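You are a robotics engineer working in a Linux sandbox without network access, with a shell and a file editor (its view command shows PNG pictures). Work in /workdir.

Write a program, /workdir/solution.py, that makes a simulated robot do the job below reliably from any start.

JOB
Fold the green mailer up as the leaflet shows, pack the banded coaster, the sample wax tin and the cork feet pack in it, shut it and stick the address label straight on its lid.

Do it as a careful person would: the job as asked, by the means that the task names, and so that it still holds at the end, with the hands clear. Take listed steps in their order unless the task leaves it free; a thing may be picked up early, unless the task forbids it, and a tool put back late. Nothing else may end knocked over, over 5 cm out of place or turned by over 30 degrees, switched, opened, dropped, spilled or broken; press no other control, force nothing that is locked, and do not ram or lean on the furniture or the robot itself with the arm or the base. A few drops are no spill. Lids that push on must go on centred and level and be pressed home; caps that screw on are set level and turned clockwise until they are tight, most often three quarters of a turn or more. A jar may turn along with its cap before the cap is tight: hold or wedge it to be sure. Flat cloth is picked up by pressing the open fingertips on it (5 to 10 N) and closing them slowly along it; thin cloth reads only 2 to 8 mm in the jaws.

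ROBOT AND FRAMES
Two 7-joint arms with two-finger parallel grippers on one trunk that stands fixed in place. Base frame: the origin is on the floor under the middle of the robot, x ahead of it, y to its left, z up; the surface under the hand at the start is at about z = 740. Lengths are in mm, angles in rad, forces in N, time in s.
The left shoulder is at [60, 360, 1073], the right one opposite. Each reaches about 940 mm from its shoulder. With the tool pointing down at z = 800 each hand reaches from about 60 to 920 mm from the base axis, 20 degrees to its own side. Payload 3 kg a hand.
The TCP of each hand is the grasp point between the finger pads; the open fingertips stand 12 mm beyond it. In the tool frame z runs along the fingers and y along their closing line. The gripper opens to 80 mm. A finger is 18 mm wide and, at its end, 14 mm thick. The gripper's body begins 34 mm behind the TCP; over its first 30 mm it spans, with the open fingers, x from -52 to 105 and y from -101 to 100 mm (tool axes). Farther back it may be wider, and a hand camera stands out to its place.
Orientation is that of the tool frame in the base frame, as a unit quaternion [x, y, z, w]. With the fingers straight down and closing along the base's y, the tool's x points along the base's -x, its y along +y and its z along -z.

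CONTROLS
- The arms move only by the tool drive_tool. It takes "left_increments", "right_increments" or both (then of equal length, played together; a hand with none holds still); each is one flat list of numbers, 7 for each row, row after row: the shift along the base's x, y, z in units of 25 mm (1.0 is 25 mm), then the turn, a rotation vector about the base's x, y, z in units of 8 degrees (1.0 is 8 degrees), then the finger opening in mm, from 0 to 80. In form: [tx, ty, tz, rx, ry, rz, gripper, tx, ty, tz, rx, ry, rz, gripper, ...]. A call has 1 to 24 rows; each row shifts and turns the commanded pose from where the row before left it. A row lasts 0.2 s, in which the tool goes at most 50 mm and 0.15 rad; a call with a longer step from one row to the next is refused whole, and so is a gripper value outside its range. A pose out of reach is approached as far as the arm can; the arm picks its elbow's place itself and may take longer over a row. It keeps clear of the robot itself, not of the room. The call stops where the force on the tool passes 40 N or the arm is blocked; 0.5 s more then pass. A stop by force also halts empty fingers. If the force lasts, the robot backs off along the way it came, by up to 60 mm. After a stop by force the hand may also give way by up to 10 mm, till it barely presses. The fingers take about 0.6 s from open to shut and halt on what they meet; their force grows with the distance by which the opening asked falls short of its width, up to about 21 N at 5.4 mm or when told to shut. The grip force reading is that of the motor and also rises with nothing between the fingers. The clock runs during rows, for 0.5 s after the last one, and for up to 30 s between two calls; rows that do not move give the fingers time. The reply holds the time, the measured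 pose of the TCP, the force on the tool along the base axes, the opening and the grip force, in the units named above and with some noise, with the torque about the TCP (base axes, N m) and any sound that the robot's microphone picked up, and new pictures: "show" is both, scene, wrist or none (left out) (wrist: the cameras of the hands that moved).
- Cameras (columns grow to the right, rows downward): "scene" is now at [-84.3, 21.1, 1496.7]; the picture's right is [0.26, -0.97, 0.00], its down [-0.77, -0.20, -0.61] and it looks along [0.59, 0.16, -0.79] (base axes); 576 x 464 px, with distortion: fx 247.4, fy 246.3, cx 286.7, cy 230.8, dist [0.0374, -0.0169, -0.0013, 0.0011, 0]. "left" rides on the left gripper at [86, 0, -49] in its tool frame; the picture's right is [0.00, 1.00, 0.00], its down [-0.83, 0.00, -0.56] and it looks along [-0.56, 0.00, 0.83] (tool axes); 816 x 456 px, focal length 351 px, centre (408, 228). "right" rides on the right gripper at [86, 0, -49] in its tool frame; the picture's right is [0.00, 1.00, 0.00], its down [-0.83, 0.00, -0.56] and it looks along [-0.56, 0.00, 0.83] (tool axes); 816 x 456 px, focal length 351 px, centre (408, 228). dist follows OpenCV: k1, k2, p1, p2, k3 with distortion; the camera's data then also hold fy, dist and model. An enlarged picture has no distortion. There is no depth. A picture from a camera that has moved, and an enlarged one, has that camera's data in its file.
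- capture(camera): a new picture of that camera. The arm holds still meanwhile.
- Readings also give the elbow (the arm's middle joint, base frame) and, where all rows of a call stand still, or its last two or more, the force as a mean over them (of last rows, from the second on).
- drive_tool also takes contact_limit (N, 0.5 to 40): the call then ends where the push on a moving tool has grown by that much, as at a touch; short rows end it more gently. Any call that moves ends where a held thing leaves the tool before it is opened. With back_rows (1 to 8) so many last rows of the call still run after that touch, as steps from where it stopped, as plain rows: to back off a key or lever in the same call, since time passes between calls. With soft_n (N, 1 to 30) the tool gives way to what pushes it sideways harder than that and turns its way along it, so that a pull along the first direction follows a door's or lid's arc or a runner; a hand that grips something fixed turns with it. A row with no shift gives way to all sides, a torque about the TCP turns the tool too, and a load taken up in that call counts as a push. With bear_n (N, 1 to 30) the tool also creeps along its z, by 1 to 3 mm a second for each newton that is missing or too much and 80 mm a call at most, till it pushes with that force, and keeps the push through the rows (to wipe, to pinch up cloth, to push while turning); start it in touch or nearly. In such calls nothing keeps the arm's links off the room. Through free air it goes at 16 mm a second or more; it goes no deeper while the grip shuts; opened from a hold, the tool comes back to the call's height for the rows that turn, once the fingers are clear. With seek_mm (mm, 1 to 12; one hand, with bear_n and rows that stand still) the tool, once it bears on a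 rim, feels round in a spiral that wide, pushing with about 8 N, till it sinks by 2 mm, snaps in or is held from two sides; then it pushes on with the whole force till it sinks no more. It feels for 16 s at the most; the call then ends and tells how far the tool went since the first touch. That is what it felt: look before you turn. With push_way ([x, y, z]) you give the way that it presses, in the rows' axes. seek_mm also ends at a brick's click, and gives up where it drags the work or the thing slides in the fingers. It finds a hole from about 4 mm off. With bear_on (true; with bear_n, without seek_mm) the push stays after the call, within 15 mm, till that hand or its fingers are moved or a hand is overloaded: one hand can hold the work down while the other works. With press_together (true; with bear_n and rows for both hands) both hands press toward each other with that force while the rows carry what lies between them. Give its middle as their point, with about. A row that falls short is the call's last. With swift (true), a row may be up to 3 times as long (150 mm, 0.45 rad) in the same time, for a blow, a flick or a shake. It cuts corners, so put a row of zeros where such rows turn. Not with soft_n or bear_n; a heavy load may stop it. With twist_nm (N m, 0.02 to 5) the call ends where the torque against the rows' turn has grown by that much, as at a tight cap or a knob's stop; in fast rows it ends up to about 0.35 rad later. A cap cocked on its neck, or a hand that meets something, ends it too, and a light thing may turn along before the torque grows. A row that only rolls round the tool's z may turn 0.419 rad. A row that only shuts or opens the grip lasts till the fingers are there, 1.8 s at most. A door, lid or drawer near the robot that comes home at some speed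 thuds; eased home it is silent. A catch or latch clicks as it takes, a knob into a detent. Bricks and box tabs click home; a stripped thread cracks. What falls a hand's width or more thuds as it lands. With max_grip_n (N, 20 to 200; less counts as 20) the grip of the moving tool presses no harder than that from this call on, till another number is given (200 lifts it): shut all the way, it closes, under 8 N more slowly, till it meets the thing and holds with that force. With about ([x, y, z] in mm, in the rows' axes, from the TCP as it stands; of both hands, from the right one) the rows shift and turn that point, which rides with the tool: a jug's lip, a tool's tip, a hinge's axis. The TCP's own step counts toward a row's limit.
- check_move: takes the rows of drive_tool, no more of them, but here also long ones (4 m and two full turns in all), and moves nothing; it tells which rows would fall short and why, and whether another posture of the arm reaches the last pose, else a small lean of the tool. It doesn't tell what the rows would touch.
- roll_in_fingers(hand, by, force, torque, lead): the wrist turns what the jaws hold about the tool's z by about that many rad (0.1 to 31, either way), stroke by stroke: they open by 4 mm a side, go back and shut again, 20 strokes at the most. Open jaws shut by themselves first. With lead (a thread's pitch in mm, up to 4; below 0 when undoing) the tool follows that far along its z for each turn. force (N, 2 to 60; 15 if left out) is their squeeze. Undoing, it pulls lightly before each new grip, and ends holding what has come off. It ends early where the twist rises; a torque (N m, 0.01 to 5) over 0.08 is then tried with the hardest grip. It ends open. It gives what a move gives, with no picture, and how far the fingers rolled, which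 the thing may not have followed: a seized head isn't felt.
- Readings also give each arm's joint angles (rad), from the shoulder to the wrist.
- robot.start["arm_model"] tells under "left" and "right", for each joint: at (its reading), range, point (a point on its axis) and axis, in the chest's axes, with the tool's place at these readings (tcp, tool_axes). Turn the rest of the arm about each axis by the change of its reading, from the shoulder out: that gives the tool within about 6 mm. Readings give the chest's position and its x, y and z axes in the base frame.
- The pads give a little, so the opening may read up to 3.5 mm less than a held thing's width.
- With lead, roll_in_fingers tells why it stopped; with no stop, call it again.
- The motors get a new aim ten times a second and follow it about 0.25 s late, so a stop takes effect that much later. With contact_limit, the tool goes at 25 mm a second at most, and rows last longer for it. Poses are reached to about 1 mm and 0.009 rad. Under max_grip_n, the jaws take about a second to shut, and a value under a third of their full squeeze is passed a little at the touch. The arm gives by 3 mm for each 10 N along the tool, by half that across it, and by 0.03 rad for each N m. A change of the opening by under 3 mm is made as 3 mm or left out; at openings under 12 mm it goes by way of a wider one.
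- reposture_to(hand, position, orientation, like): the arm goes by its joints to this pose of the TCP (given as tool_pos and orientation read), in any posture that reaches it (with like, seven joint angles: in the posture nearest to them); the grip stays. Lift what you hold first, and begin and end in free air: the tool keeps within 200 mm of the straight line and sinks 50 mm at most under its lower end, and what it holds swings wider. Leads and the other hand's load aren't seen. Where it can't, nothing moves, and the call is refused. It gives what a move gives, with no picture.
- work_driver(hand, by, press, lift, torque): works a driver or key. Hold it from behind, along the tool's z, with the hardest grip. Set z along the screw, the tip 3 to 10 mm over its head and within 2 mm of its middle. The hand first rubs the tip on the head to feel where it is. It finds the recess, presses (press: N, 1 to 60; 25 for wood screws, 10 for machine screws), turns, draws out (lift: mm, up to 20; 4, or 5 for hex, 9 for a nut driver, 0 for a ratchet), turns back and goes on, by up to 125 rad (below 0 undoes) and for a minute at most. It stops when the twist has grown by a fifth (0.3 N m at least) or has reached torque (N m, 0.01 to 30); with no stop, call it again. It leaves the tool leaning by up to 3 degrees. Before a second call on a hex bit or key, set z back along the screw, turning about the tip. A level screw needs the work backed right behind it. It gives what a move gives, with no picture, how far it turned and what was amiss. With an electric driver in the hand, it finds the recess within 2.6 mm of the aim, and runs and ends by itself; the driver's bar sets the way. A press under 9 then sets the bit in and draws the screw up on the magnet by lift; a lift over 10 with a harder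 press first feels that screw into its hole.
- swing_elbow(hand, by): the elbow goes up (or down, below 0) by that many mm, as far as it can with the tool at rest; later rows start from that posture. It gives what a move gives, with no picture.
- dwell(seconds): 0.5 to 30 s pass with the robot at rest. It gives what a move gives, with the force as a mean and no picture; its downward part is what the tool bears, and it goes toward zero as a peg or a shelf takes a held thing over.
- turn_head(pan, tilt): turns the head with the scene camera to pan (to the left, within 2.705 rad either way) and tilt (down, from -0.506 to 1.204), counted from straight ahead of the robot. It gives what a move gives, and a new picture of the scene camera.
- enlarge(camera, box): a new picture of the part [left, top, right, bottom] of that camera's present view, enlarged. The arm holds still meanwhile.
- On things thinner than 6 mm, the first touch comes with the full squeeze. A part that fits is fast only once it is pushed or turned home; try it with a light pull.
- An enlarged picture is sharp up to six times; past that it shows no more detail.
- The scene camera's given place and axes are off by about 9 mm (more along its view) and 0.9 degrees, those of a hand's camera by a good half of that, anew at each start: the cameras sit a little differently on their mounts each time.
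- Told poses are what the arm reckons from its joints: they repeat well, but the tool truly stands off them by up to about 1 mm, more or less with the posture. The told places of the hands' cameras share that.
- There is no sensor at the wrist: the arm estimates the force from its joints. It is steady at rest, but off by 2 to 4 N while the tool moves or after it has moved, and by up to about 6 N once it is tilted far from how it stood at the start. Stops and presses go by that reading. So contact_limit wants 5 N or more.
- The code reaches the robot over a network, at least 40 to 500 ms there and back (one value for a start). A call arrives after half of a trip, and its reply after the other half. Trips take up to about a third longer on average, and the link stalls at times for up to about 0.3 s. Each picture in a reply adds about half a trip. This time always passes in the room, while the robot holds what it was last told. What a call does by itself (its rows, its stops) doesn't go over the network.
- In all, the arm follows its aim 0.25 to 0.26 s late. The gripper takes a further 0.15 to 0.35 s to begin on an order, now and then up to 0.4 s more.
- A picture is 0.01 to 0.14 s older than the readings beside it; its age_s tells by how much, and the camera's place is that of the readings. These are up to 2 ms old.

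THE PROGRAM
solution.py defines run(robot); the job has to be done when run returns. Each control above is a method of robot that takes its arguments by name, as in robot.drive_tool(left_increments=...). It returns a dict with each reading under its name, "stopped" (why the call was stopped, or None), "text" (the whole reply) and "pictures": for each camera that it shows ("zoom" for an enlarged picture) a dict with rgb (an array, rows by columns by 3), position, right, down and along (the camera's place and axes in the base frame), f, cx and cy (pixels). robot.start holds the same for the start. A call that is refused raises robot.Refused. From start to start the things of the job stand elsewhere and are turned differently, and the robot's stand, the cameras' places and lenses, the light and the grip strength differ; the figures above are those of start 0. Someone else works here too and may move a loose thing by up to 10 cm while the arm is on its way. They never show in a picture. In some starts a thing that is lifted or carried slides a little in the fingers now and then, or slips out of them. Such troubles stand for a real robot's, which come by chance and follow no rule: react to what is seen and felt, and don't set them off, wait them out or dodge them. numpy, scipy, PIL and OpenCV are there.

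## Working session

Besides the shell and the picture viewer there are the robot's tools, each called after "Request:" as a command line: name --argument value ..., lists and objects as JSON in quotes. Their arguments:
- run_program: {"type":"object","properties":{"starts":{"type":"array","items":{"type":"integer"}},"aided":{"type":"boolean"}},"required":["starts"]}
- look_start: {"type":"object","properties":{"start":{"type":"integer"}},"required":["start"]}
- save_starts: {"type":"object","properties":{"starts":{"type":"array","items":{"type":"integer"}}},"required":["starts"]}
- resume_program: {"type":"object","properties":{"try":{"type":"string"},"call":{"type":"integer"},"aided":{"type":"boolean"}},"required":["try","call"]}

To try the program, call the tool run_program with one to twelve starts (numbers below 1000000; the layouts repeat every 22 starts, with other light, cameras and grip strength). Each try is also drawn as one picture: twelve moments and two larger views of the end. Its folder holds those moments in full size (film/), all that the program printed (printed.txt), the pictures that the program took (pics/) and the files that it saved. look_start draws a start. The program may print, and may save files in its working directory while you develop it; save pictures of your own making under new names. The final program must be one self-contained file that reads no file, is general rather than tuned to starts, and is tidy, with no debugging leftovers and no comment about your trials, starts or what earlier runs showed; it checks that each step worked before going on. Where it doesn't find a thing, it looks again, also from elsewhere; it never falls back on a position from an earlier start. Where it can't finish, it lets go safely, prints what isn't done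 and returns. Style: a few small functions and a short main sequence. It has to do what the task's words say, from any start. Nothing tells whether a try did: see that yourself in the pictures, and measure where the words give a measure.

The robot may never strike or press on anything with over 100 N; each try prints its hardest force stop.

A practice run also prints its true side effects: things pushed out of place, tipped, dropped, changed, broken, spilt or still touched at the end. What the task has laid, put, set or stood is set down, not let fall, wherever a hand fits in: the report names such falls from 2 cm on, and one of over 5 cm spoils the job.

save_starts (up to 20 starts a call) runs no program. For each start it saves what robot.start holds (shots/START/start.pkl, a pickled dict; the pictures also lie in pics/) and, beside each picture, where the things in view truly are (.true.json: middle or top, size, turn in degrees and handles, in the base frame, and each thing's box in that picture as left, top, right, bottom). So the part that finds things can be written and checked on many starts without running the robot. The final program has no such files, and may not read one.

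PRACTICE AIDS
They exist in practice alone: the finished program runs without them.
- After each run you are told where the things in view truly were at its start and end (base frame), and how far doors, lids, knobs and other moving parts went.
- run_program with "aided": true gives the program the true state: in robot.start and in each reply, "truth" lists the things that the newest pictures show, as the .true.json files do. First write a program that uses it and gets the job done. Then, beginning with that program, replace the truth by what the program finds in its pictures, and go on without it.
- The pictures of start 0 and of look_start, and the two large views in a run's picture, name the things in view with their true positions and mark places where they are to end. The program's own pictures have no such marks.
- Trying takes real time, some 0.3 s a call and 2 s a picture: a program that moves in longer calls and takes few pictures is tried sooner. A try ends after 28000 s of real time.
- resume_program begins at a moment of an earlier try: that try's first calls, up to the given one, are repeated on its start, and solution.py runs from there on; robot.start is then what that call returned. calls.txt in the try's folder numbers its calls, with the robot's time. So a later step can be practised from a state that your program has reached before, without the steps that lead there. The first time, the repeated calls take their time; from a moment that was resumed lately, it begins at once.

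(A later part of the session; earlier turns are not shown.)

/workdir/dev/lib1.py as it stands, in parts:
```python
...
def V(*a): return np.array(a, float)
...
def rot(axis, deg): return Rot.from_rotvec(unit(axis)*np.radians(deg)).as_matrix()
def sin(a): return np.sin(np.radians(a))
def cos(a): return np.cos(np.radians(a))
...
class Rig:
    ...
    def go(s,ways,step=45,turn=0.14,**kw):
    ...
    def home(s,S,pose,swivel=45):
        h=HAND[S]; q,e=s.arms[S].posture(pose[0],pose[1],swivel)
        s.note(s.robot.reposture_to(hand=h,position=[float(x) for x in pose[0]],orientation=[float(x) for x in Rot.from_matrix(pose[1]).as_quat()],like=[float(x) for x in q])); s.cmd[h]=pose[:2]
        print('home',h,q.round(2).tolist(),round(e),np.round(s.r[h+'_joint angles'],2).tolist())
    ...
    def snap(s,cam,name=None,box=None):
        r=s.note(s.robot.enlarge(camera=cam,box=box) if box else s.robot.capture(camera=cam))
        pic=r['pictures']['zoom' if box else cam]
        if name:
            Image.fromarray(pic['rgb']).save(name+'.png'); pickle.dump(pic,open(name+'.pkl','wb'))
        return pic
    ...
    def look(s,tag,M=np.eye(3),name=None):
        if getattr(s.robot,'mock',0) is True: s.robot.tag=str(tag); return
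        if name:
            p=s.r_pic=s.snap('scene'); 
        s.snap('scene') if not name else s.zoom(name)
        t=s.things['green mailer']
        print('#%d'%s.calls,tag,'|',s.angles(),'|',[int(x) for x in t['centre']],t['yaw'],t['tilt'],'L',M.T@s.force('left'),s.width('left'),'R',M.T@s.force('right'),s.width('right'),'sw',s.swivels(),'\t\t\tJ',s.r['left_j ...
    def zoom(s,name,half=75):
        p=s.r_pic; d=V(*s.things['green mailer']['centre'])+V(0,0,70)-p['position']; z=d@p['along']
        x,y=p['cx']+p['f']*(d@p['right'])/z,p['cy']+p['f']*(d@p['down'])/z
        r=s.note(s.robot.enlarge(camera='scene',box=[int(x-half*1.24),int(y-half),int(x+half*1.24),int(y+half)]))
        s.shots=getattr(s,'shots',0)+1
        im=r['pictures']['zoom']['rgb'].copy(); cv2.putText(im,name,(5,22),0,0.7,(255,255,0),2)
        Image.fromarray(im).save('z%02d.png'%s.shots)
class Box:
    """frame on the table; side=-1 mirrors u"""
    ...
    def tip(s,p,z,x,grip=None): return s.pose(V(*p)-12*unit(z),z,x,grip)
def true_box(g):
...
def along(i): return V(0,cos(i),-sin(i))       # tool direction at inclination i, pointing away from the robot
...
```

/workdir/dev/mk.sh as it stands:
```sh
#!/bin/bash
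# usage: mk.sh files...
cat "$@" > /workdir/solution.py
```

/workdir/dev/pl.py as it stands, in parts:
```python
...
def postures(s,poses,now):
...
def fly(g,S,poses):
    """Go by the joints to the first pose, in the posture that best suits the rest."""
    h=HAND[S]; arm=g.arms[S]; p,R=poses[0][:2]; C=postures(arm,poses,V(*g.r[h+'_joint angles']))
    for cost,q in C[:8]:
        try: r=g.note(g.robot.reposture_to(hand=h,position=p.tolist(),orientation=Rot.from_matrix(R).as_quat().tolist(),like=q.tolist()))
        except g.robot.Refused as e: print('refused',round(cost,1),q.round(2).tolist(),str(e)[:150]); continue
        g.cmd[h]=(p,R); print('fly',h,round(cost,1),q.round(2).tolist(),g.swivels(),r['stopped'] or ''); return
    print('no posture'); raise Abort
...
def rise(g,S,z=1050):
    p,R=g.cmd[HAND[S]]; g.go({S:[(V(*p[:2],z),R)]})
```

```bash
cd /workdir; tail -7 runs/093_start1/calls.txt; cat > dev/lb.py <<'E'
def pinch_pose(f,v,z,incl,psi,grip,back=0,u=0):
    """fingertips at (u,v,z) of the frame f, closing in the plane of its v and z"""
    n=V(0,sin(incl),cos(incl)); t=rot(n,psi)@along(incl)
    return f.tip(V(u,v,z)-back*t,t,rot(n,psi)@V(*OUT),grip)
def close_up(g,p,name,half=40):
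    pic=g.snap('scene'); d=V(*p)-pic['position']; z=d@pic['along']; x,y=pic['cx']+pic['f']*(d@pic['right'])/z,pic['cy']+pic['f']*(d@pic['down'])/z
    if getattr(g.robot,'mock',0) is True: return
    im=g.snap('scene',box=[int(x-half*1.24),int(y-half),int(x+half*1.24),int(y+half)])['rgb'].copy(); g.shots=getattr(g,'shots',0)+1
    cv2.putText(im,name,(5,22),0,0.7,(255,255,0),2); Image.fromarray(im).save('z%02d.png'%g.shots)
def hand_shot(g,h,name):
    im=g.snap(h)['rgb'].copy(); g.shots=getattr(g,'shots',0)+1
    cv2.putText(im,name,(5,22),0,0.7,(255,255,0),2); Image.fromarray(im).save('z%02d.png'%g.shots)
E
cat > dev/m5.py <<'E'
def main(g):
    b=true_box(g); M=b.M
    def st(tag,name=None): g.look(tag,M,name); t=g.things['address label']; print('#   ',{k:v for k,v in t.items() if k not in('box','name','size')},g.n)
    print({k:v for k,v in g.things.items() if k not in ('address label',) and 'now' not in v})
    t=g.things['address label']; f=Box(t['centre'],t['yaw']); rise(g,1,1000)
    opts=[]
    for incl,psi in ((36,0),(36,25),(36,40),(36,-25),(36,-40),(45,40),(45,-40),(55,0)):
        P=lambda w,back=0,dz=0: pinch_pose(f,-44,75+dz,incl,psi,w,back)
        C=postures(g.arms[1],[P(30,40,110),P(30,40),P(30),P(0,0,100)],V(*g.r['right_joint angles'])); print(incl,psi,C and round(C[0][0],1))
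        if C: opts.append((C[0][0]+abs(psi)*0.05+incl*0.1,incl,psi))
    _,incl,psi=min(opts); P=lambda w,back=0,dz=0: pinch_pose(f,-44,75+dz,incl,psi,w,back)
    fly(g,1,[P(30,40,110),P(30,40),P(30),P(0,0,100)]); g.go({1:[P(30,40)]},step=25); g.go({1:[P(30)]},step=10); st('at'); hand_shot(g,'right','at'); close_up(g,t['centre'],'at')
    g.go({1:[(None,None,0),(None,)]}); st('shut'); hand_shot(g,'right','shut')
    g.go({1:[P(0,0,15)]},step=3); st('15'); hand_shot(g,'right','15')
    g.go({1:[P(0,0,50)]},step=6); st('50'); hand_shot(g,'right','50')
    g.go({1:[P(0,0,130)]},step=15); st('130'); hand_shot(g,'right','130'); close_up(g,V(*t['centre'])+V(0,0,100),'130')
E
dev/mk.sh dev/lib1.py dev/pl.py dev/st.py dev/ld.py dev/lb.py dev/m5.py; python3 dev/mock.py 1 v| cut -c1-300 | grep -v '^{'; python3 dev/mock.py all | cut -c1-200
```

```text
442 541.2 s enlarge
443 543.8 s drive_tool
444 545.0 s drive_tool
445 545.1 s capture
446 550.7 s dwell
447 550.8 s capture
448 550.9 s enlarge
L1 [130 t=12 n=16] start> r:leaf/body -12, r:sink -133, r:swing -221, r:feed/f+ -5, r:label/f+ -6, r:sing 0.01, r:feed/f- 10; shut> r:feed/f- 9, r:label/f+ -2; 15> r:sing 0.06; 50> r:sing 0.00
36 0 []
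36 25 15.3
36 40 []
36 -25 []
36 -40 []
45 40 16.4
45 -40 []
55 0 []
fly right 15.3 [-2.27, 0.61, 1.23, 2.96, -2.04, -0.46, -1.02] [0, 35]

L0 [130 t=12 n=16] start> r:sink -125, r:label/f+ 7, r:feed/f- 9; shut> r:feed/f- 7, r:label/f+ -2, r:feed/f+ 11; 15> r:label/f+ 11
L1 [130 t=12 n=16] start> r:leaf/body -12, r:sink -133, r:swing -221, r:feed/f+ -5, r:label/f+ -6, r:sing 0.01, r:feed/f- 10; shut> r:feed/f- 9, r:label/f+ -2; 15> r:sing 0.06; 50> r:sing 0.00
L2 [130 t=12 n=16] start> r:sink -124, r:label/f+ 5, r:feed/f- 8; shut> r:feed/f- 6, r:label/f+ -2, r:feed/f+ 11
L3 [130 t=12 n=16] start> r:sink -163, r:swing -204, r:label/f+ 7, r:feed/f- 10; shut> r:feed/f- 9, r:label/f+ -2
L4 [130 t=12 n=16] start> r:sink -114, r:label/f+ 7, r:feed/f- 9; shut> r:feed/f- 8, r:label/f+ -2, r:feed/f+ 11; 15> r:label/f+ 11
L5 [130 t=12 n=16] start> r:sink -128, r:feed/f+ -7, r:label/f+ -5, r:sing 0.05, r:feed/f- 9; shut> r:feed/f- 7, r:label/f+ -2, r:feed/f+ 11; 15> r:label/f+ 11
L6 [130 t=12 n=16] start> r:sink -156, r:feed/F- 6, r:feed/body 4, r:label/f+ 5, r:feed/f- 8; shut> r:feed/f- 7, r:label/f+ -2, r:feed/f+ 11
L7 [130 t=12 n=16] start> r:sink -139, r:feed/f- -5, r:label/f- -6, r:feed/body -12, r:label/body -12, r:label/f+ 7; shut> r:feed/f- 7, r:label/f+ -2, r:feed/f+ 11; 15> r:label/f+ 11
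L8 [130 t=12 n=16] start> r:sink -108, r:label/f+ 7, r:feed/f- 9; shut> r:feed/f- 6, r:label/f+ -2, r:feed/f+ 10; 15> r:label/f+ 11
L9 [130 t=12 n=16] start> r:label/f- 1, r:sink -229, r:feed/body -12, r:label/body -12, r:table -50, r:feed/Body -21, r:label/Body -20, r:swing -245, r:feed/l7 -24, r:label/l7 -31, r:feed/f- 1, r:labe
L10 [130 t=12 n=16] start> r:sink -131, r:feed/f- -4, r:label/f- -5, r:feed/body -11, r:label/body -12, r:label/f+ 7; shut> r:feed/f- 7, r:label/f+ -2, r:feed/f+ 10; 15> r:label/f+ 11
L11 [130 t=12 n=16] start> r:sink -132, r:label/f+ 7, r:feed/f- 10; shut> r:feed/f- 9, r:label/f+ -2
```

```bash
cd /workdir; ls; ls dev; wc -l dev/*.py; cat dev/mk.sh
```

```text
dev
pics
runs
shots
solution.py
start0
arm.py
cal.py
data.py
e1.py
e2.py
e3.py
e4.py
e5.py
e6.py
f1.py
f2.py
f3.py
f4.py
f5.py
g1.py
g2.py
g3.py
geo.py
h1.py
h2.py
i1.py
i2.py
i3.py
i4.py
i5.py
i6.py
i7.py
i8.py
j1.py
j2.py
j3.py
k0.py
k1.py
k2.py
k3.py
k4.py
k5.py
k6.py
k7.py
k8.py
k9.py
kin.py
l2.sh
last.sh
lay.py
lb.py
ld.py
lib0.py
lib1.py
m1.py
m2.py
m3.py
m4.py
m5.py
mk.sh
mock.py
pk.py
pl.py
plan.py
rect.py
sheet.py
st.py
survey.py
t1.py
vs.py
    28 dev/arm.py
    20 dev/cal.py
     5 dev/data.py
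    23 dev/e1.py
    32 dev/e2.py
    36 dev/e3.py
    26 dev/e4.py
    19 dev/e5.py
    39 dev/e6.py
    32 dev/f1.py
    21 dev/f2.py
    31 dev/f3.py
    29 dev/f4.py
    33 dev/f5.py
    19 dev/g1.py
    14 dev/g2.py
    18 dev/g3.py
    79 dev/geo.py
    24 dev/h1.py
    15 dev/h2.py
    16 dev/i1.py
    11 dev/i2.py
    11 dev/i3.py
    17 dev/i4.py
    15 dev/i5.py
    11 dev/i6.py
    11 dev/i7.py
    15 dev/i8.py
    10 dev/j1.py
    13 dev/j2.py
    13 dev/j3.py
     4 dev/k0.py
    16 dev/k1.py
    16 dev/k2.py
    14 dev/k3.py
    16 dev/k4.py
    14 dev/k5.py
    13 dev/k6.py
    10 dev/k7.py
    10 dev/k8.py
    11 dev/k9.py
    30 dev/kin.py
    21 dev/lay.py
    12 dev/lb.py
    48 dev/ld.py
    90 dev/lib0.py
   184 dev/lib1.py
    15 dev/m1.py
     9 dev/m2.py
     9 dev/m3.py
    10 dev/m4.py
    16 dev/m5.py
    96 dev/mock.py
    39 dev/pk.py
    36 dev/pl.py
    24 dev/plan.py
     8 dev/rect.py
     9 dev/sheet.py
   118 dev/st.py
    22 dev/survey.py
    25 dev/t1.py
     7 dev/vs.py
  1638 total
#!/bin/bash
# usage: mk.sh files...
cat "$@" > /workdir/solution.py
```

```bash
cd /workdir; cat dev/lib1.py dev/pl.py
```

```text
import numpy as np, cv2, pickle, sys
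from scipy.spatial.transform import Rotation as Rot
from PIL import Image
np.set_printoptions(precision=1, suppress=True, linewidth=200)
def V(*a): return np.array(a, float)
def unit(v): v=np.asarray(v,float); return v/np.linalg.norm(v)
def frame(z, x):
    z=unit(z); x=np.asarray(x,float); x=unit(x-z*(x@z)); return np.column_stack([x,np.cross(z,x),z])
def rot(axis, deg): return Rot.from_rotvec(unit(axis)*np.radians(deg)).as_matrix()
def sin(a): return np.sin(np.radians(a))
def cos(a): return np.cos(np.radians(a))
def lerp(a,b,t): return np.asarray(a,float)*(1-t)+np.asarray(b,float)*t
HANDS=('left','right'); HAND={1:'right',-1:'left'}
UP=V(0,0,1)
class Abort(Exception): pass
def run(robot):
    g=Rig(robot)
    try: main(g)
    except Abort: g.look('ABORT',name='abort')
class Rig:
    strict=True
    def __init__(s, robot):
        sys.stdout=open('log.txt','w',buffering=1)
        s.robot=robot; s.r=robot.start if 'time' in robot.start else robot.dwell(seconds=0.5); s.grip={h:float(np.clip(s.r[h+'_grip_width'],0,80)) for h in HANDS}
        for h in HANDS:
            if s.grip[h]<5: s.grip[h]=0.
        s.n=0; s.things={}; s.cmd={h:s.pose(h) for h in HANDS}; s.calls=0
        s.note(s.r); s.calls=0
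        st=dict(s.r,arm_model=robot.start.get('arm_model') or ARM_MODEL); s.arms={S:Arm(st,S) for S in (-1,1)}
        if s.r['time']>0: s.snap('scene'); s.calls=1+('time' not in robot.start)
    def note(s,r):
        s.calls+=1
        if 'time' in r: s.r=r
        s.n+=1
        for x in r.get('truth') or []: s.things[x['name'].replace('green mailer ','')]=dict(x,t=s.n)
        return r
    def pose(s,h): return V(*s.r[h+'_tool_pos']), Rot.from_quat(s.r[h+'_orientation']).as_matrix()
    def force(s,h): return V(*s.r[h+'_contact_force'])
    def width(s,h): return s.r[h+'_grip_width']
    def rows(s,h,way,step,turn):
        p,R=s.cmd[h]; g=s.grip[h]; out=[]
        for w in way:
            q=p if w[0] is None else np.asarray(w[0],float); Q=R if len(w)<2 or w[1] is None else w[1]
            g=g if len(w)<3 or w[2] is None else w[2]
            rv=Rot.from_matrix(Q@R.T).as_rotvec()
            n=max(1,int(np.ceil(max(np.linalg.norm(q-p)/step,np.linalg.norm(rv)/turn))))
            out+=[[*((q-p)/n/25),*(np.degrees(rv)/n/8),g]]*n
            p,R=q,Q
        s.grip[h]=g; s.cmd[h]=(p,R)
        return out
    def go(s,ways,step=45,turn=0.14,**kw):
        rows={HAND.get(h,h):s.rows(HAND.get(h,h),w,step,turn) for h,w in ways.items() if w}
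        n=max(map(len,rows.values()))
        for h in rows: rows[h]+=[[0]*6+[s.grip[h]]]*(n-len(rows[h]))
        for i in range(0,n,24):
            a={h+'_increments':[float(x) for r in rows[h][i:i+24] for x in r] for h in rows}
            r=s.note(s.robot.drive_tool(**a,**kw))
            extra=[l for l in r['text'].split('\n') if l and not l.startswith(('time','left_','right_','chest','head','left joints','right joints','stops so','truth'))]
            if extra: print('NOTE',s.calls,[e[:150] for e in extra])
            if any('out of reach' in e for e in extra):
                print('JOINTS',s.r['left_joint angles'],s.r['right_joint angles'])
                if s.strict: raise Abort
            if r['stopped']:
                if s.strict and 'contact_limit' not in kw: raise Abort
                for h in rows: s.cmd[h]=s.pose(h)
                break
        for h in rows:
            e=s.pose(h)[0]-s.cmd[h][0]; a=np.degrees(Rot.from_matrix(s.pose(h)[1]@s.cmd[h][1].T).magnitude())
            if np.linalg.norm(e)>10 or a>4: print('SHORT',h,e,round(a),np.round(s.r[h+'_joint angles'],2))
            if np.linalg.norm(e)>16 or a>8 or (np.linalg.norm(e)>3 and np.linalg.norm(s.force(h))<6): s.cmd[h]=s.pose(h)
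        return r
    def home(s,S,pose,swivel=45):
        h=HAND[S]; q,e=s.arms[S].posture(pose[0],pose[1],swivel)
        s.note(s.robot.reposture_to(hand=h,position=[float(x) for x in pose[0]],orientation=[float(x) for x in Rot.from_matrix(pose[1]).as_quat()],like=[float(x) for x in q])); s.cmd[h]=pose[:2]
        print('home',h,q.round(2).tolist(),round(e),np.round(s.r[h+'_joint angles'],2).tolist())
    def elbow(s,S,want=58):
        h=HAND[S]; arm=s.arms[S]; q=V(*s.r[h+'_joint angles']); P,_,p,R=arm.fk(q); now=np.degrees(arm.swivel(P)[0])
        if abs(now-want)<12: return
        for w in np.linspace(now,want,8): q=arm.ik(p,R,q,w)[0]
        p,R=s.cmd[h]
        try: s.note(s.robot.reposture_to(hand=h,position=[float(x) for x in p],orientation=[float(x) for x in Rot.from_matrix(R).as_quat()],like=[float(x) for x in q]))
        except s.robot.Refused: print('REFUSED')
        print('elbow',h,round(now),s.swivels())
    def swivels(s): return [round(np.degrees(a.swivel(a.fk(V(*s.r[HAND[S]+'_joint angles']))[0])[0])) for S,a in s.arms.items()]
    def snap(s,cam,name=None,box=None):
        r=s.note(s.robot.enlarge(camera=cam,box=box) if box else s.robot.capture(camera=cam))
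        pic=r['pictures']['zoom' if box else cam]
        if name:
            Image.fromarray(pic['rgb']).save(name+'.png'); pickle.dump(pic,open(name+'.pkl','wb'))
        return pic
    def angles(s):
        for w,k in (('back wall','left back ear'),('back wall','right back ear'),('front wall','left front ear'),('front wall','right front ear')):
            e=s.things.get(k)
            if e and e['t']==s.n and s.things.get(w,{}).get('t')!=s.n and s.things['green mailer']['tilt']<2:
                a=V(*e['axis']); a*=np.sign(a[2]); a=rot(UP,-s.things['green mailer']['yaw'])@a; s.things[w]=dict(now=np.degrees(np.arctan2(a[2],a[1]*(1 if 'back' in w else -1))),t=s.n)
        return ' '.join(''.join(w[0] for w in k.split()).upper()+'=%.0f'%v['now'] for k,v in sorted(s.things.items()) if 'now' in v and v['t']==s.n and abs(v['now'])>0.7)
    def look(s,tag,M=np.eye(3),name=None):
        if getattr(s.robot,'mock',0) is True: s.robot.tag=str(tag); return
        if name:
            p=s.r_pic=s.snap('scene'); 
        s.snap('scene') if not name else s.zoom(name)
        t=s.things['green mailer']
        print('#%d'%s.calls,tag,'|',s.angles(),'|',[int(x) for x in t['centre']],t['yaw'],t['tilt'],'L',M.T@s.force('left'),s.width('left'),'R',M.T@s.force('right'),s.width('right'),'sw',s.swivels(),'\t\t\tJ',s.r['left_joint angles'],s.r['right_joint angles'])
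    def zoom(s,name,half=75):
        p=s.r_pic; d=V(*s.things['green mailer']['centre'])+V(0,0,70)-p['position']; z=d@p['along']
        x,y=p['cx']+p['f']*(d@p['right'])/z,p['cy']+p['f']*(d@p['down'])/z
        r=s.note(s.robot.enlarge(camera='scene',box=[int(x-half*1.24),int(y-half),int(x+half*1.24),int(y+half)]))
        s.shots=getattr(s,'shots',0)+1
        im=r['pictures']['zoom']['rgb'].copy(); cv2.putText(im,name,(5,22),0,0.7,(255,255,0),2)
        Image.fromarray(im).save('z%02d.png'%s.shots)
class Box:
    """frame on the table; side=-1 mirrors u"""
    def __init__(s,c,yaw,side=1,M=None):
        s.c=V(c[0],c[1],740 if M is None else c[2]); s.yaw=yaw; s.M=rot(UP,yaw) if M is None else M; s.side=side; s.A=s.M@np.diag([side,1,1])
    def on(s,side): return Box(s.c,s.yaw,side,s.M)
    def tipped(s,rho,u=-172):
        Q=rot(-s.side*s.M[:,1],rho); p=s.at(u,0,0); return Box(p+Q@(s.c-p),s.yaw,s.side,Q@s.M)
    def at(s,*p): return s.c+s.A@V(*p)
    def pose(s,p,z,x,grip=None): return s.at(*p),frame(s.A@V(*z),s.A@V(*x)),grip
    def tip(s,p,z,x,grip=None): return s.pose(V(*p)-12*unit(z),z,x,grip)
def true_box(g):
    t=g.things['green mailer']; n=t['t']
    A=[(0,0)]; B=[t['centre'][:2]]
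    for k,a in {'left outer wall':(-103.2,0),'right outer wall':(103.2,0),'front wall':(0,-63.8),'back wall':(0,63.8)}.items():
        x=g.things.get(k)
        if x and x['t']==n and 'pivot' in x: A.append(a); B.append(x['pivot'][:2])
    A=np.array(A,float); B=np.array(B,float); a=A-A.mean(0); b=B-B.mean(0); yaw=t['yaw']
    if len(A)>2: yaw=np.clip(np.degrees(np.arctan2((a[:,0]*b[:,1]-a[:,1]*b[:,0]).sum(),(a*b).sum())),yaw-0.5,yaw+0.5)
    if t['tilt']>2: return Box(V(*t['centre'])-rot(UP,yaw)[:,1]*63.8*(1-cos(t['tilt'])),yaw)
    return Box(B.mean(0)-rot(UP,yaw)[:2,:2]@A.mean(0),yaw)
DN=(0,0,-1); OUT=(1,0,0); IN=(-1,0,0); FRONT=(0,-1,0); BACK=(0,1,0)
STILL=[(None,)]
def along(i): return V(0,cos(i),-sin(i))       # tool direction at inclination i, pointing away from the robot
def ori(a,b,psi):
    z=-unit(V(np.tan(np.radians(a)),np.tan(np.radians(b)),1)); return z,V(cos(psi),-sin(psi),0)   # psi 0: camera outward, 90: toward the robot
def earpose(b,wall,th,h,r,a,bk,psi,sg=1,off=15,up=0):
    w=V(0,sg*cos(wall),sin(wall)); f=V(0,-sg*sin(wall),cos(wall)); e=V(1,0,0)*cos(th)+f*sin(th); n=V(1,0,0)*sin(th)-f*cos(th)
    z,x=ori(a,bk,psi)
    return b.tip(V(99.8,sg*63.8,1.45)+h*w+r*e+off*n-up*z,z,x,0)
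BH=V(0,63.8,1.45)
def wall_grip(b,u,incl,tilt=0,grip=0,dv=0,dz=0):
    hinge=BH-127.6*along(tilt)+V(u,dv,dz)
    return b.pose(hinge-57*along(incl),along(incl),OUT,grip)
class Rolled:
    """the box tipped about its far side crease, so that this side rises"""
    def __init__(s,b,rho): s.b=b; s.Q=rot((0,-1,0),rho); s.p=V(-172,0,0)
    def pose(s,p,z,x,grip=None): return s.b.pose(s.p+s.Q@(V(*p)-s.p),s.Q@V(*z),s.Q@V(*x),grip)
    def pt(s,p): return s.p+s.Q@(V(*p)-s.p)
def inner(b,C,a,w,v=0):
    """tip centre of the inner finger at C=(u,z); lean a outward"""
    z=V(-sin(a),0,-cos(a)); y=V(cos(a),0,-sin(a))
    return b.tip(V(C[0],v,C[1])+(w/2+7)*y,z,FRONT,w)

ARM_MODEL={'left': {'at': [0.02251, -0.51714, -0.01833, 2.57995, -0.01012, 1.07896, 0.01187], 'range': [[-2.86234, 2.86234], [-1.72788, 1.72788], [-2.86234, 2.86234], [0.10472, 3.03687], [-2.86234, 2.86234], [-0.57596, 3.12414], [-3.64774, 2.07694]], 'point': [[60.0, 360.0, 0.0], [60.0, 360.0, 0.0], [-96.2, 363.5, 274.7], [-24.5, 363.4, 315.5], [352.9, 359.9, 206.8], [352.9, 359.9, 206.8], [440.9, 358.9, 99.7]], 'axis': [[0.0, 0.0, -1.0], [0.0225, 0.9997, 0.0], [0.4942, -0.0111, -0.8693], [0.0066, 0.9999, -0.009], [-0.8813, 0.0101, 0.4724], [0.0113, 0.9999, -0.0001], [0.0001, 0.0001, 1.0]], 'slides': [False, False, False, False, False, False, False], 'tcp': [440.9, 358.9, -0.3], 'tool_axes': [[-1.0, -0.0005, 0.0001], [-0.0005, 1.0, -0.0001], [-0.0001, -0.0001, -1.0]]}, 'right': {'at': [0.40823, 0.44733, 0.08133, 1.41564, -0.03665, 1.28002, 0.49236], 'range': [[-2.86234, 2.86234], [-1.72788, 1.72788], [-2.86234, 2.86234], [0.10472, 3.03687], [-2.86234, 2.86234], [-0.57596, 3.12414], [-3.64774, 2.07694]], 'point': [[60.0, -360.0, 0.0], [60.0, -360.0, 0.0], [185.4, -305.7, 284.9], [250.8, -270.1, 249.3], [597.3, -87.8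, 218.3], [597.3, -87.8, 218.3], [674.9, -46.2, 111.3]], 'axis': [[0.0, 0.0, 1.0], [-0.3971, 0.9178, 0.0], [0.397, 0.1717, 0.9016], [-0.4629, 0.8857, 0.0351], [0.8444, 0.4527, -0.2866], [-0.4725, 0.8813, 0.0], [0.0, 0.0, -1.0]], 'slides': [False, False, False, False, False, False, False], 'tcp': [674.9, -46.2, 11.3], 'tool_axes': [[-1.0, 0.0002, 0.0], [0.0002, 1.0, 0.0], [0.0, 0.0, -1.0]]}}
class Arm:
    def __init__(s,start,S):
        m=start['arm_model'][HAND[S]]; c=V(*start['chest position']); A=np.array(start['chest axes']).T; s.S=S
        s.at=V(*m['at']); s.P=np.array(m['point'])@A.T+c; s.A=np.array([unit(A@a) for a in m['axis']]); s.lo,s.hi=np.array(m['range']).T
        s.tcp=A@m['tcp']+c; s.T=Rot.from_matrix(A@np.array(m['tool_axes']).T).as_matrix()
    def fk(s,q):
        R=np.eye(3); t=np.zeros(3); P=[]; A=[]
        for p,a,Q in zip(s.P,s.A,Rot.from_rotvec(s.A*(q-s.at)[:,None]).as_matrix()):
            P.append(R@p+t); A.append(R@a); t=t+R@(p-Q@p); R=R@Q
        return np.array(P),np.array(A),R@s.tcp+t,R@s.T
    def swivel(s,P):
        n=unit(P[5]-P[1]); out=unit(np.cross(n,UP))*s.S; e=P[3]-P[1]
        return np.arctan2(e@out,e@np.cross(out,n)*s.S),n
    def ik(s,p,R,q,swivel=None,n=60):
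        q=np.array(q,float)
        for _ in range(n):
            P,A,t,T=s.fk(q); e=np.r_[(p-t)/300,Rot.from_matrix(R@T.T).as_rotvec()]; J=np.vstack([np.cross(A,t-P).T/300,A.T])
            if swivel is not None:
                a,ax=s.swivel(P); e=np.r_[e,0.1*(np.radians(swivel)-a)]; J=np.vstack([J,0.1*s.S*np.r_[A[:3]@ax,0,0,0,0]])
            d=J.T@np.linalg.solve(J@J.T+1e-4*np.eye(len(e)),e); q=np.clip(q+d*min(1,0.3/max(1e-9,abs(d).max())),s.lo,s.hi)
            if abs(d).max()<1e-3: break
        return q,np.linalg.norm(e)*300
    def posture(s,p,R,swivel):
        best=None
        for q0 in ((-0.4,0.6,1.0,2.2,-0.5,1,-0.8),(1.2,-0.6,-0.6,2.5,-0.4,1,-0.8)):
            for j7 in (-2.4,0.6):
                q=np.array(q0)*V(s.S,1,s.S,1,s.S,1,1); q[6]=j7; q,e=s.ik(p,R,q,swivel)
                cost=e+max(abs(q[0]),abs(q[2]))+abs(q[4])
                if best is None or cost<best[0]: best=cost,q,e
        return best[1:]
def between(a,b,step,turn):
    """Poses from a (left out) to b, at most a step and a turn apart."""
    rv=Rot.from_matrix(b[1]@a[1].T).as_rotvec()
    n=max(1,int(np.ceil(max(np.linalg.norm(b[0]-a[0])/step,np.linalg.norm(rv)/turn))))
    return [(lerp(a[0],b[0],k/n),Rot.from_rotvec(rv*k/n).as_matrix()@a[1]) for k in range(1,n+1)]
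def strain(s,q,miss):
    margin=min((q-s.lo).min(),(s.hi-q).min()); sw=np.degrees(s.swivel(s.fk(q)[0])[0])
    return miss+40*max(0,0.25-margin)+20*max(0,0.25-abs(q[5]))+0.05*abs(sw-55)+0.2*max(0,abs(sw-58)-28)
def trace(s,q,poses):
    worst=0
    for a,b in zip(poses,poses[1:]):
        for p,R in between(a,b,60,0.3):
            q,miss=s.ik(p,R,q,n=8); worst=max(worst,strain(s,q,miss))
    return worst,q
def postures(s,poses,now):
    out=[]
    for j7 in (-2.4,0.6):
        q=V(-0.9,0.9,1.7,2.2,-0.95,1.3,j7)
        for sw in (50,35,20,65,80,95):
            q,miss=s.ik(*poses[0][:2],q,sw)
            twin=q.copy(); twin[1]*=-1; twin[[0,2]]-=np.pi*np.sign(q[[0,2]])
            for c in (q,twin):
                if miss<3 and (c>=s.lo).all() and (c<=s.hi).all() and (c[1]>0 or now[1]<-0.3):
                    out.append((max(strain(s,c,0),trace(s,c,poses)[0])+1.0*abs(c-now)[:3].max(),c))
    return sorted(out,key=lambda c:c[0])
def fly(g,S,poses):
    """Go by the joints to the first pose, in the posture that best suits the rest."""
    h=HAND[S]; arm=g.arms[S]; p,R=poses[0][:2]; C=postures(arm,poses,V(*g.r[h+'_joint angles']))
    for cost,q in C[:8]:
        try: r=g.note(g.robot.reposture_to(hand=h,position=p.tolist(),orientation=Rot.from_matrix(R).as_quat().tolist(),like=q.tolist()))
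        except g.robot.Refused as e: print('refused',round(cost,1),q.round(2).tolist(),str(e)[:150]); continue
        g.cmd[h]=(p,R); print('fly',h,round(cost,1),q.round(2).tolist(),g.swivels(),r['stopped'] or ''); return
    print('no posture'); raise Abort
def high(pose,z=1050): return V(*pose[0][:2],z),pose[1],pose[2]
def rise(g,S,z=1050):
    p,R=g.cmd[HAND[S]]; g.go({S:[(V(*p[:2],z),R)]})
```

```bash
cd /workdir; cat dev/st.py
```

```text
def lean(a): return (-sin(a),0,-cos(a))
def fw_hold(h,fw=88,grip=0,up=0,u=64,a=0):
    Q=rot((-1,0,0),fw-90); z=Q@V(*lean(a))
    return h.pose(V(u,-63.8,1.45)+Q@V(0,0,50)-up*z,z,Q@V(*OUT),grip)
def take_fw(g,h,fw=78):
    g.go({h.side:[fw_hold(h,fw,50,90)]}); g.elbow(h.side); g.go({h.side:[fw_hold(h,fw,50),fw_hold(h,fw,0)]},step=20)
def leave_fw(g,h,fw=78):
    g.go({h.side:[(None,None,44),(None,),(None,),fw_hold(h,fw,44,90)]},step=20)
def park(h): return h.pose((240,-30,260),DN,(1,-1,0))
def tip_up(g,h,rho,u=-172,fw=78): g.go({-h.side:[fw_hold(h.tipped(rho*k/3,u).on(-h.side),fw) for k in (1,2,3)]},step=10)
def ears(g,b,S,st):
    tip_up(g,b.on(S),(7,14,22)); h=b.on(S).tipped(22); st('tipped','tipped')
    F=lambda th,r=45,up=0: earpose(h,88,th,42,r,20,0,30,-1,14,up)
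    g.go({S:[F(-12,38,100)]}); g.elbow(S); g.go({S:[F(-12,38)]+[F(t) for t in (15,40,65,90,115,135,149)]},step=12); st('F149','F149'); g.note(g.robot.dwell(seconds=4))
    g.go({S:[F(t) for t in (120,90,65)]+[F(65,up=70)]},step=20); st('rel')
    B=lambda th,psi,a,bk,r,up=0,wall=72: earpose(h,wall,th,36,r,a,bk,psi,1,15,up)
    p=B(-25,0,27,-15,52,wall=66); out=lambda du,dz=0: (p[0]+h.A@V(du,0,dz),p[1],0)
    g.go({S:[h.pose((195,10,130),lean(27),OUT),out(42,50),out(38)]}); g.elbow(S); g.go({S:[out(20)]},step=12); st('behind','behind')
    for a in ((0,0,27,-15,52),(30,10,27,-15,52),(60,35,22,-12,50),(90,55,20,-8,48),(120,60,20,-5,46),(138,60,20,-5,46),(154,60,20,-5,46)):
        g.go({S:[B(*a)]},step=12)
    st('B152','B152')
    g.note(g.robot.dwell(seconds=4))
    g.go({S:[B(t,60,20,-5,46) for t in (130,100,65)]+[B(65,60,20,-5,46,80)]},step=20); st('rel','ears')
def flap_up(g,b,S,st,piv=-172):
    h=b.on(S); hold=lambda r: fw_hold(h.tipped(r,piv).on(-S))
    def tip(rho,ow,d=120,a=15,w=0): return inner(h,(h.A.T@(h.tipped(rho,piv).at(103.2+d*cos(ow)+9*sin(ow),0,1.5+d*sin(ow)-9*cos(ow))-h.c))[::2],a,w,-5)
    g.go({S:[inner(h,(215,230),8,0,-5),inner(h,(245,200),8,0,-5)]}); g.elbow(S)
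    g.go({S:[inner(h,(238,132),15,0,-5)]},step=15); st('by','by')
    for rho,ow in ((22,5),(21,20),(16,35),(8,50),(0,65),(0,80),(0,90)):
        g.go({S:[tip(rho,ow)],-S:[hold(rho)]},step=12)
    st('flap90')
def ear_edge(s,d):
    """(v,z) of the back ear's sloped top edge, s from its crease, with the wall leaning out by d"""
    h=62-0.52*(s-35); return V(63.8+h*sin(d)-s*cos(d),1.45+h*cos(d)+s*sin(d))
PUSH=dict(push_way=[0,0,-1])
def press_ear(g,h,st):
    S=h.side; at=lambda d,up=0: h.tip((98+d*0.4,ear_edge(48,d)[0]-9,ear_edge(48,d)[1]+up),lean(-3),FRONT,0)
    g.go({S:[at(24,90)]}); g.elbow(S); g.go({S:[at(24,12)]},step=20); g.go({S:[at(d) for d in (24,18,12,6,0,-2)]},step=5); st('carried')
    g.go({S:STILL*8},bear_n=27,bear_on=True,**PUSH); st('pressed')
def span(h,dv=0,up=0,t=16,w=80,u=106):
    """outer edge of the back fingertip on the back ear's slope"""
    y=V(0,cos(t),sin(t)); return h.tip(V(u,22+dv,59.5+up)-(w/2+14)*y,(0,sin(t),-cos(t)),OUT,w)
def hold_walls(g,o,st):
    S=o.side
    g.go({S:[span(o,-30,70)]}); g.elbow(S); g.go({S:[span(o,-30,22)]},step=10); g.go({S:[span(o,-12,20),span(o,-2,12),span(o,0,3)]},step=6); st('span')
    g.go({S:STILL*8},bear_n=22,**PUSH); st('both')
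    g.go({S:[span(o,0,3,7,75)]+STILL*4},step=2,bear_n=22,bear_on=True,**PUSH); st('lid back','lid back')
def flap_tip(h,ow,a,low=14,into=1.5):
    z=V(-sin(a),-cos(a)); y=V(cos(a),-sin(a)); e=V(cos(ow),sin(ow)); n=V(sin(ow),-cos(ow)); E=V(103.2,1.45)+139*e+1.45*n
    return inner(h,E+low*(z if ow+a<90 else -e)+(7-into)*y,a,0,-5)
def lift_flap(g,h,st,piv,rho,fw):
    """from the tipped box; ends with the box flat and the flap upright"""
    S=h.side; T=lambda r: h.tipped(r,piv)
    g.go({S:[flap_tip(T(rho),0,rho+8,-70,-10)]}); g.elbow(S); g.go({S:[flap_tip(T(rho),0,rho+8,24,-12)]},step=20); st('by','by')
    for r,ow,a in ((rho,0,12),(rho,12,15),(rho*.75,28,15),(rho*.4,46,15),(0,65,15),(0,76,15),(0,84,15),(0,91,15)):
        g.go({S:[flap_tip(T(r),ow,a+r,16,3)],-S:[fw_hold(T(r).on(-S),fw)]},step=8); st(ow)
def roll_wall(g,h,st,midway=lambda:0):
    S=h.side
    def roll(phi,a,w): return inner(h,(100-48*sin(phi)+5*cos(phi),72+48*cos(phi)+5*sin(phi)),a,w,-5)
    for a in ((25,20,40),(50,20,70),(75,20,70),(95,15,66),(115,8,58),(130,0,52)):
        g.go({S:[roll(*a)]},step=10); st(a[0])
    P=lambda w,z,a=0: h.tip((104.7-max(w,9.5)/2,0,z),lean(a),FRONT,w)
    g.go({S:[P(48,44),P(44,40),P(40,36),P(36,32),P(32,30),P(28,29),P(24,29),P(20,29)]},step=5); st('w20')
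    midway()
    g.go({S:[P(7.5,30)]+STILL*4},step=5); st('w7')
    g.go({S:STILL*14},bear_n=29,**PUSH); st('f')
    g.go({S:[(None,None,14)]+STILL*10},bear_n=29,**PUSH); st('f14')
    g.go({S:[(None,None,26),(None,),h.tip((99,0,110),DN,FRONT,26)]},step=15); st('off','off')
def edge(b,phi,press,incl=87,dz=0.8,d=0,o=70,U=45):
    z=along(incl); n=V(0,sin(incl),cos(incl)); E=BH-(194-press)*along(phi)+V(U,0,dz)
    return b.pose(E+(d-12)*z+o/2*n,z,OUT,o)
def lift(g,h,st):
    S=h.side; o=h.on(-S); z=rot(UP,-45)@along(120); x=V(-1,-1,0); hand=HAND[S]
    g.home(-S,o.tip((220,100,220),DN,(1,-1,0),0)); g.home(S,edge(h,0,-6,dz=150))
    g.go({S:[edge(h,0,-6,dz=20)],-S:[o.tip((20,170,80),z,x,0),o.tip((0,150,20),z,x,0)]}); g.go({-S:[o.tip((0,150,9),z,x,0)],S:[edge(h,0,-6)]},step=4)
    g.go({-S:STILL*3},bear_n=27,bear_on=True,**PUSH)
    g.go({S:STILL*3},bear_n=6,**PUSH)
    p=1
    while p<12:
        g.go({S:[edge(h,0,p)]},step=1.5,bear_n=6,**PUSH)
        if g.width(hand)>70.75: break
        p+=1.2
    st('push %.1f'%p); p+=1; p0=p; ws=[]
    for a in (1.5,5,11,18,26,34):
        g.go({S:[edge(h,a,p)]},step=8); ws.append(g.width(hand))
        if g.width(hand)<70.12: break
        p+=np.clip((71.1-g.width(hand))*2,-0.5,1.5)
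    st('top %s'%ws)
    g.go({S:[edge(h,a-4,p-6),edge(h,a-6,-25)]},step=11); st('rel')
    T=lambda phi,p,incl,dz=0: edge(h,phi,p,incl,dz)
    g.cmd[hand]=g.pose(hand)
    g.go({S:[T(0,-16,72,25)]},step=20); g.go({S:[T(0,-14,72,5)]},step=8); g.go({S:STILL*3},bear_n=5,**PUSH)
    p=p0-1
    while p<p0+12:
        g.go({S:[T(0,p,72,5)]},step=3,bear_n=5,**PUSH)
        if g.width(hand)>70.5: break
        p+=1.5
    st('push %.1f'%p)
    g.go({S:[T(a,p+dp,i,5) for a,dp,i in ((5,0.5,72),(12,1.5,70),(20,3,64),(28,5,58),(36,8,56),(42,12,56))]},step=8)
    g.go({S:[edge(h,42,p+12,56,5,o=40),wall_grip(h,45,58,47,40)]},step=5); st('in')
    g.go({S:[(None,None,0)]}); st('grip')
def roll_over(g,h,st):
    S=h.side; o=h.on(-S); z=rot(UP,-45)@along(120); x=V(-1,-1,0); U=45; down=dict(bear_n=10,**PUSH); hand=HAND[S]
    W=lambda t,i,dv=0,dz=0: wall_grip(h,U,i,t,dv=dv,dz=dz)
    g.go({S:[W(60,66,2),W(75,80,2)]},step=11)
    g.go({-S:[o.tip((30,175,80),z,x),o.tip((280,150,220),DN,(1,-1,0))]}); st('off')
    dv=-35; g.go({S:[W(78,97,dv,1)]},step=11)
    g.go({S:STILL*8},**down); st('pin')
    g.go({S:[W(t,i,dv) for t,i in ((90,101),(102,106),(114,111),(126,115))]},step=6,**down)
    for _ in range(3):
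        p,R=g.cmd[hand]=g.pose(hand); F=h.A.T@(p+57*R[:,2]-h.c); t=180-np.degrees(np.arcsin(min(1,(F[2]-1)/127.6))); dv=F[1]-63.8+127.6*cos(t); st('t=%.0f dv=%.0f'%(t,dv))
        if t>134: break
        g.go({S:[W(137,115,dv)]+STILL*3},step=6,**down)
    g.go({S:STILL*20},**down); st('limit'); g.cmd[hand]=g.pose(hand)
    g.go({S:[W(122,112,dv,3),W(105,100,dv,6),W(90,85,dv/2,8),W(75,78,0,6)]},step=11); st(75)
    g.go({S:[W(55,80,0,3),W(35,85,0,2),W(15,90,0,0),W(0,90,0,-1)]},step=11); st('down')
    g.go({S:[W(0,105,0,-1),W(0,121,0,-1)]+STILL*20},step=8); st('FW120')
    g.go({S:[W(0,100),W(0,72),(None,None,56),(None,),h.pose(V(45,-63.8,0)-150*along(72),along(72),OUT)]},step=15); st('free')
```

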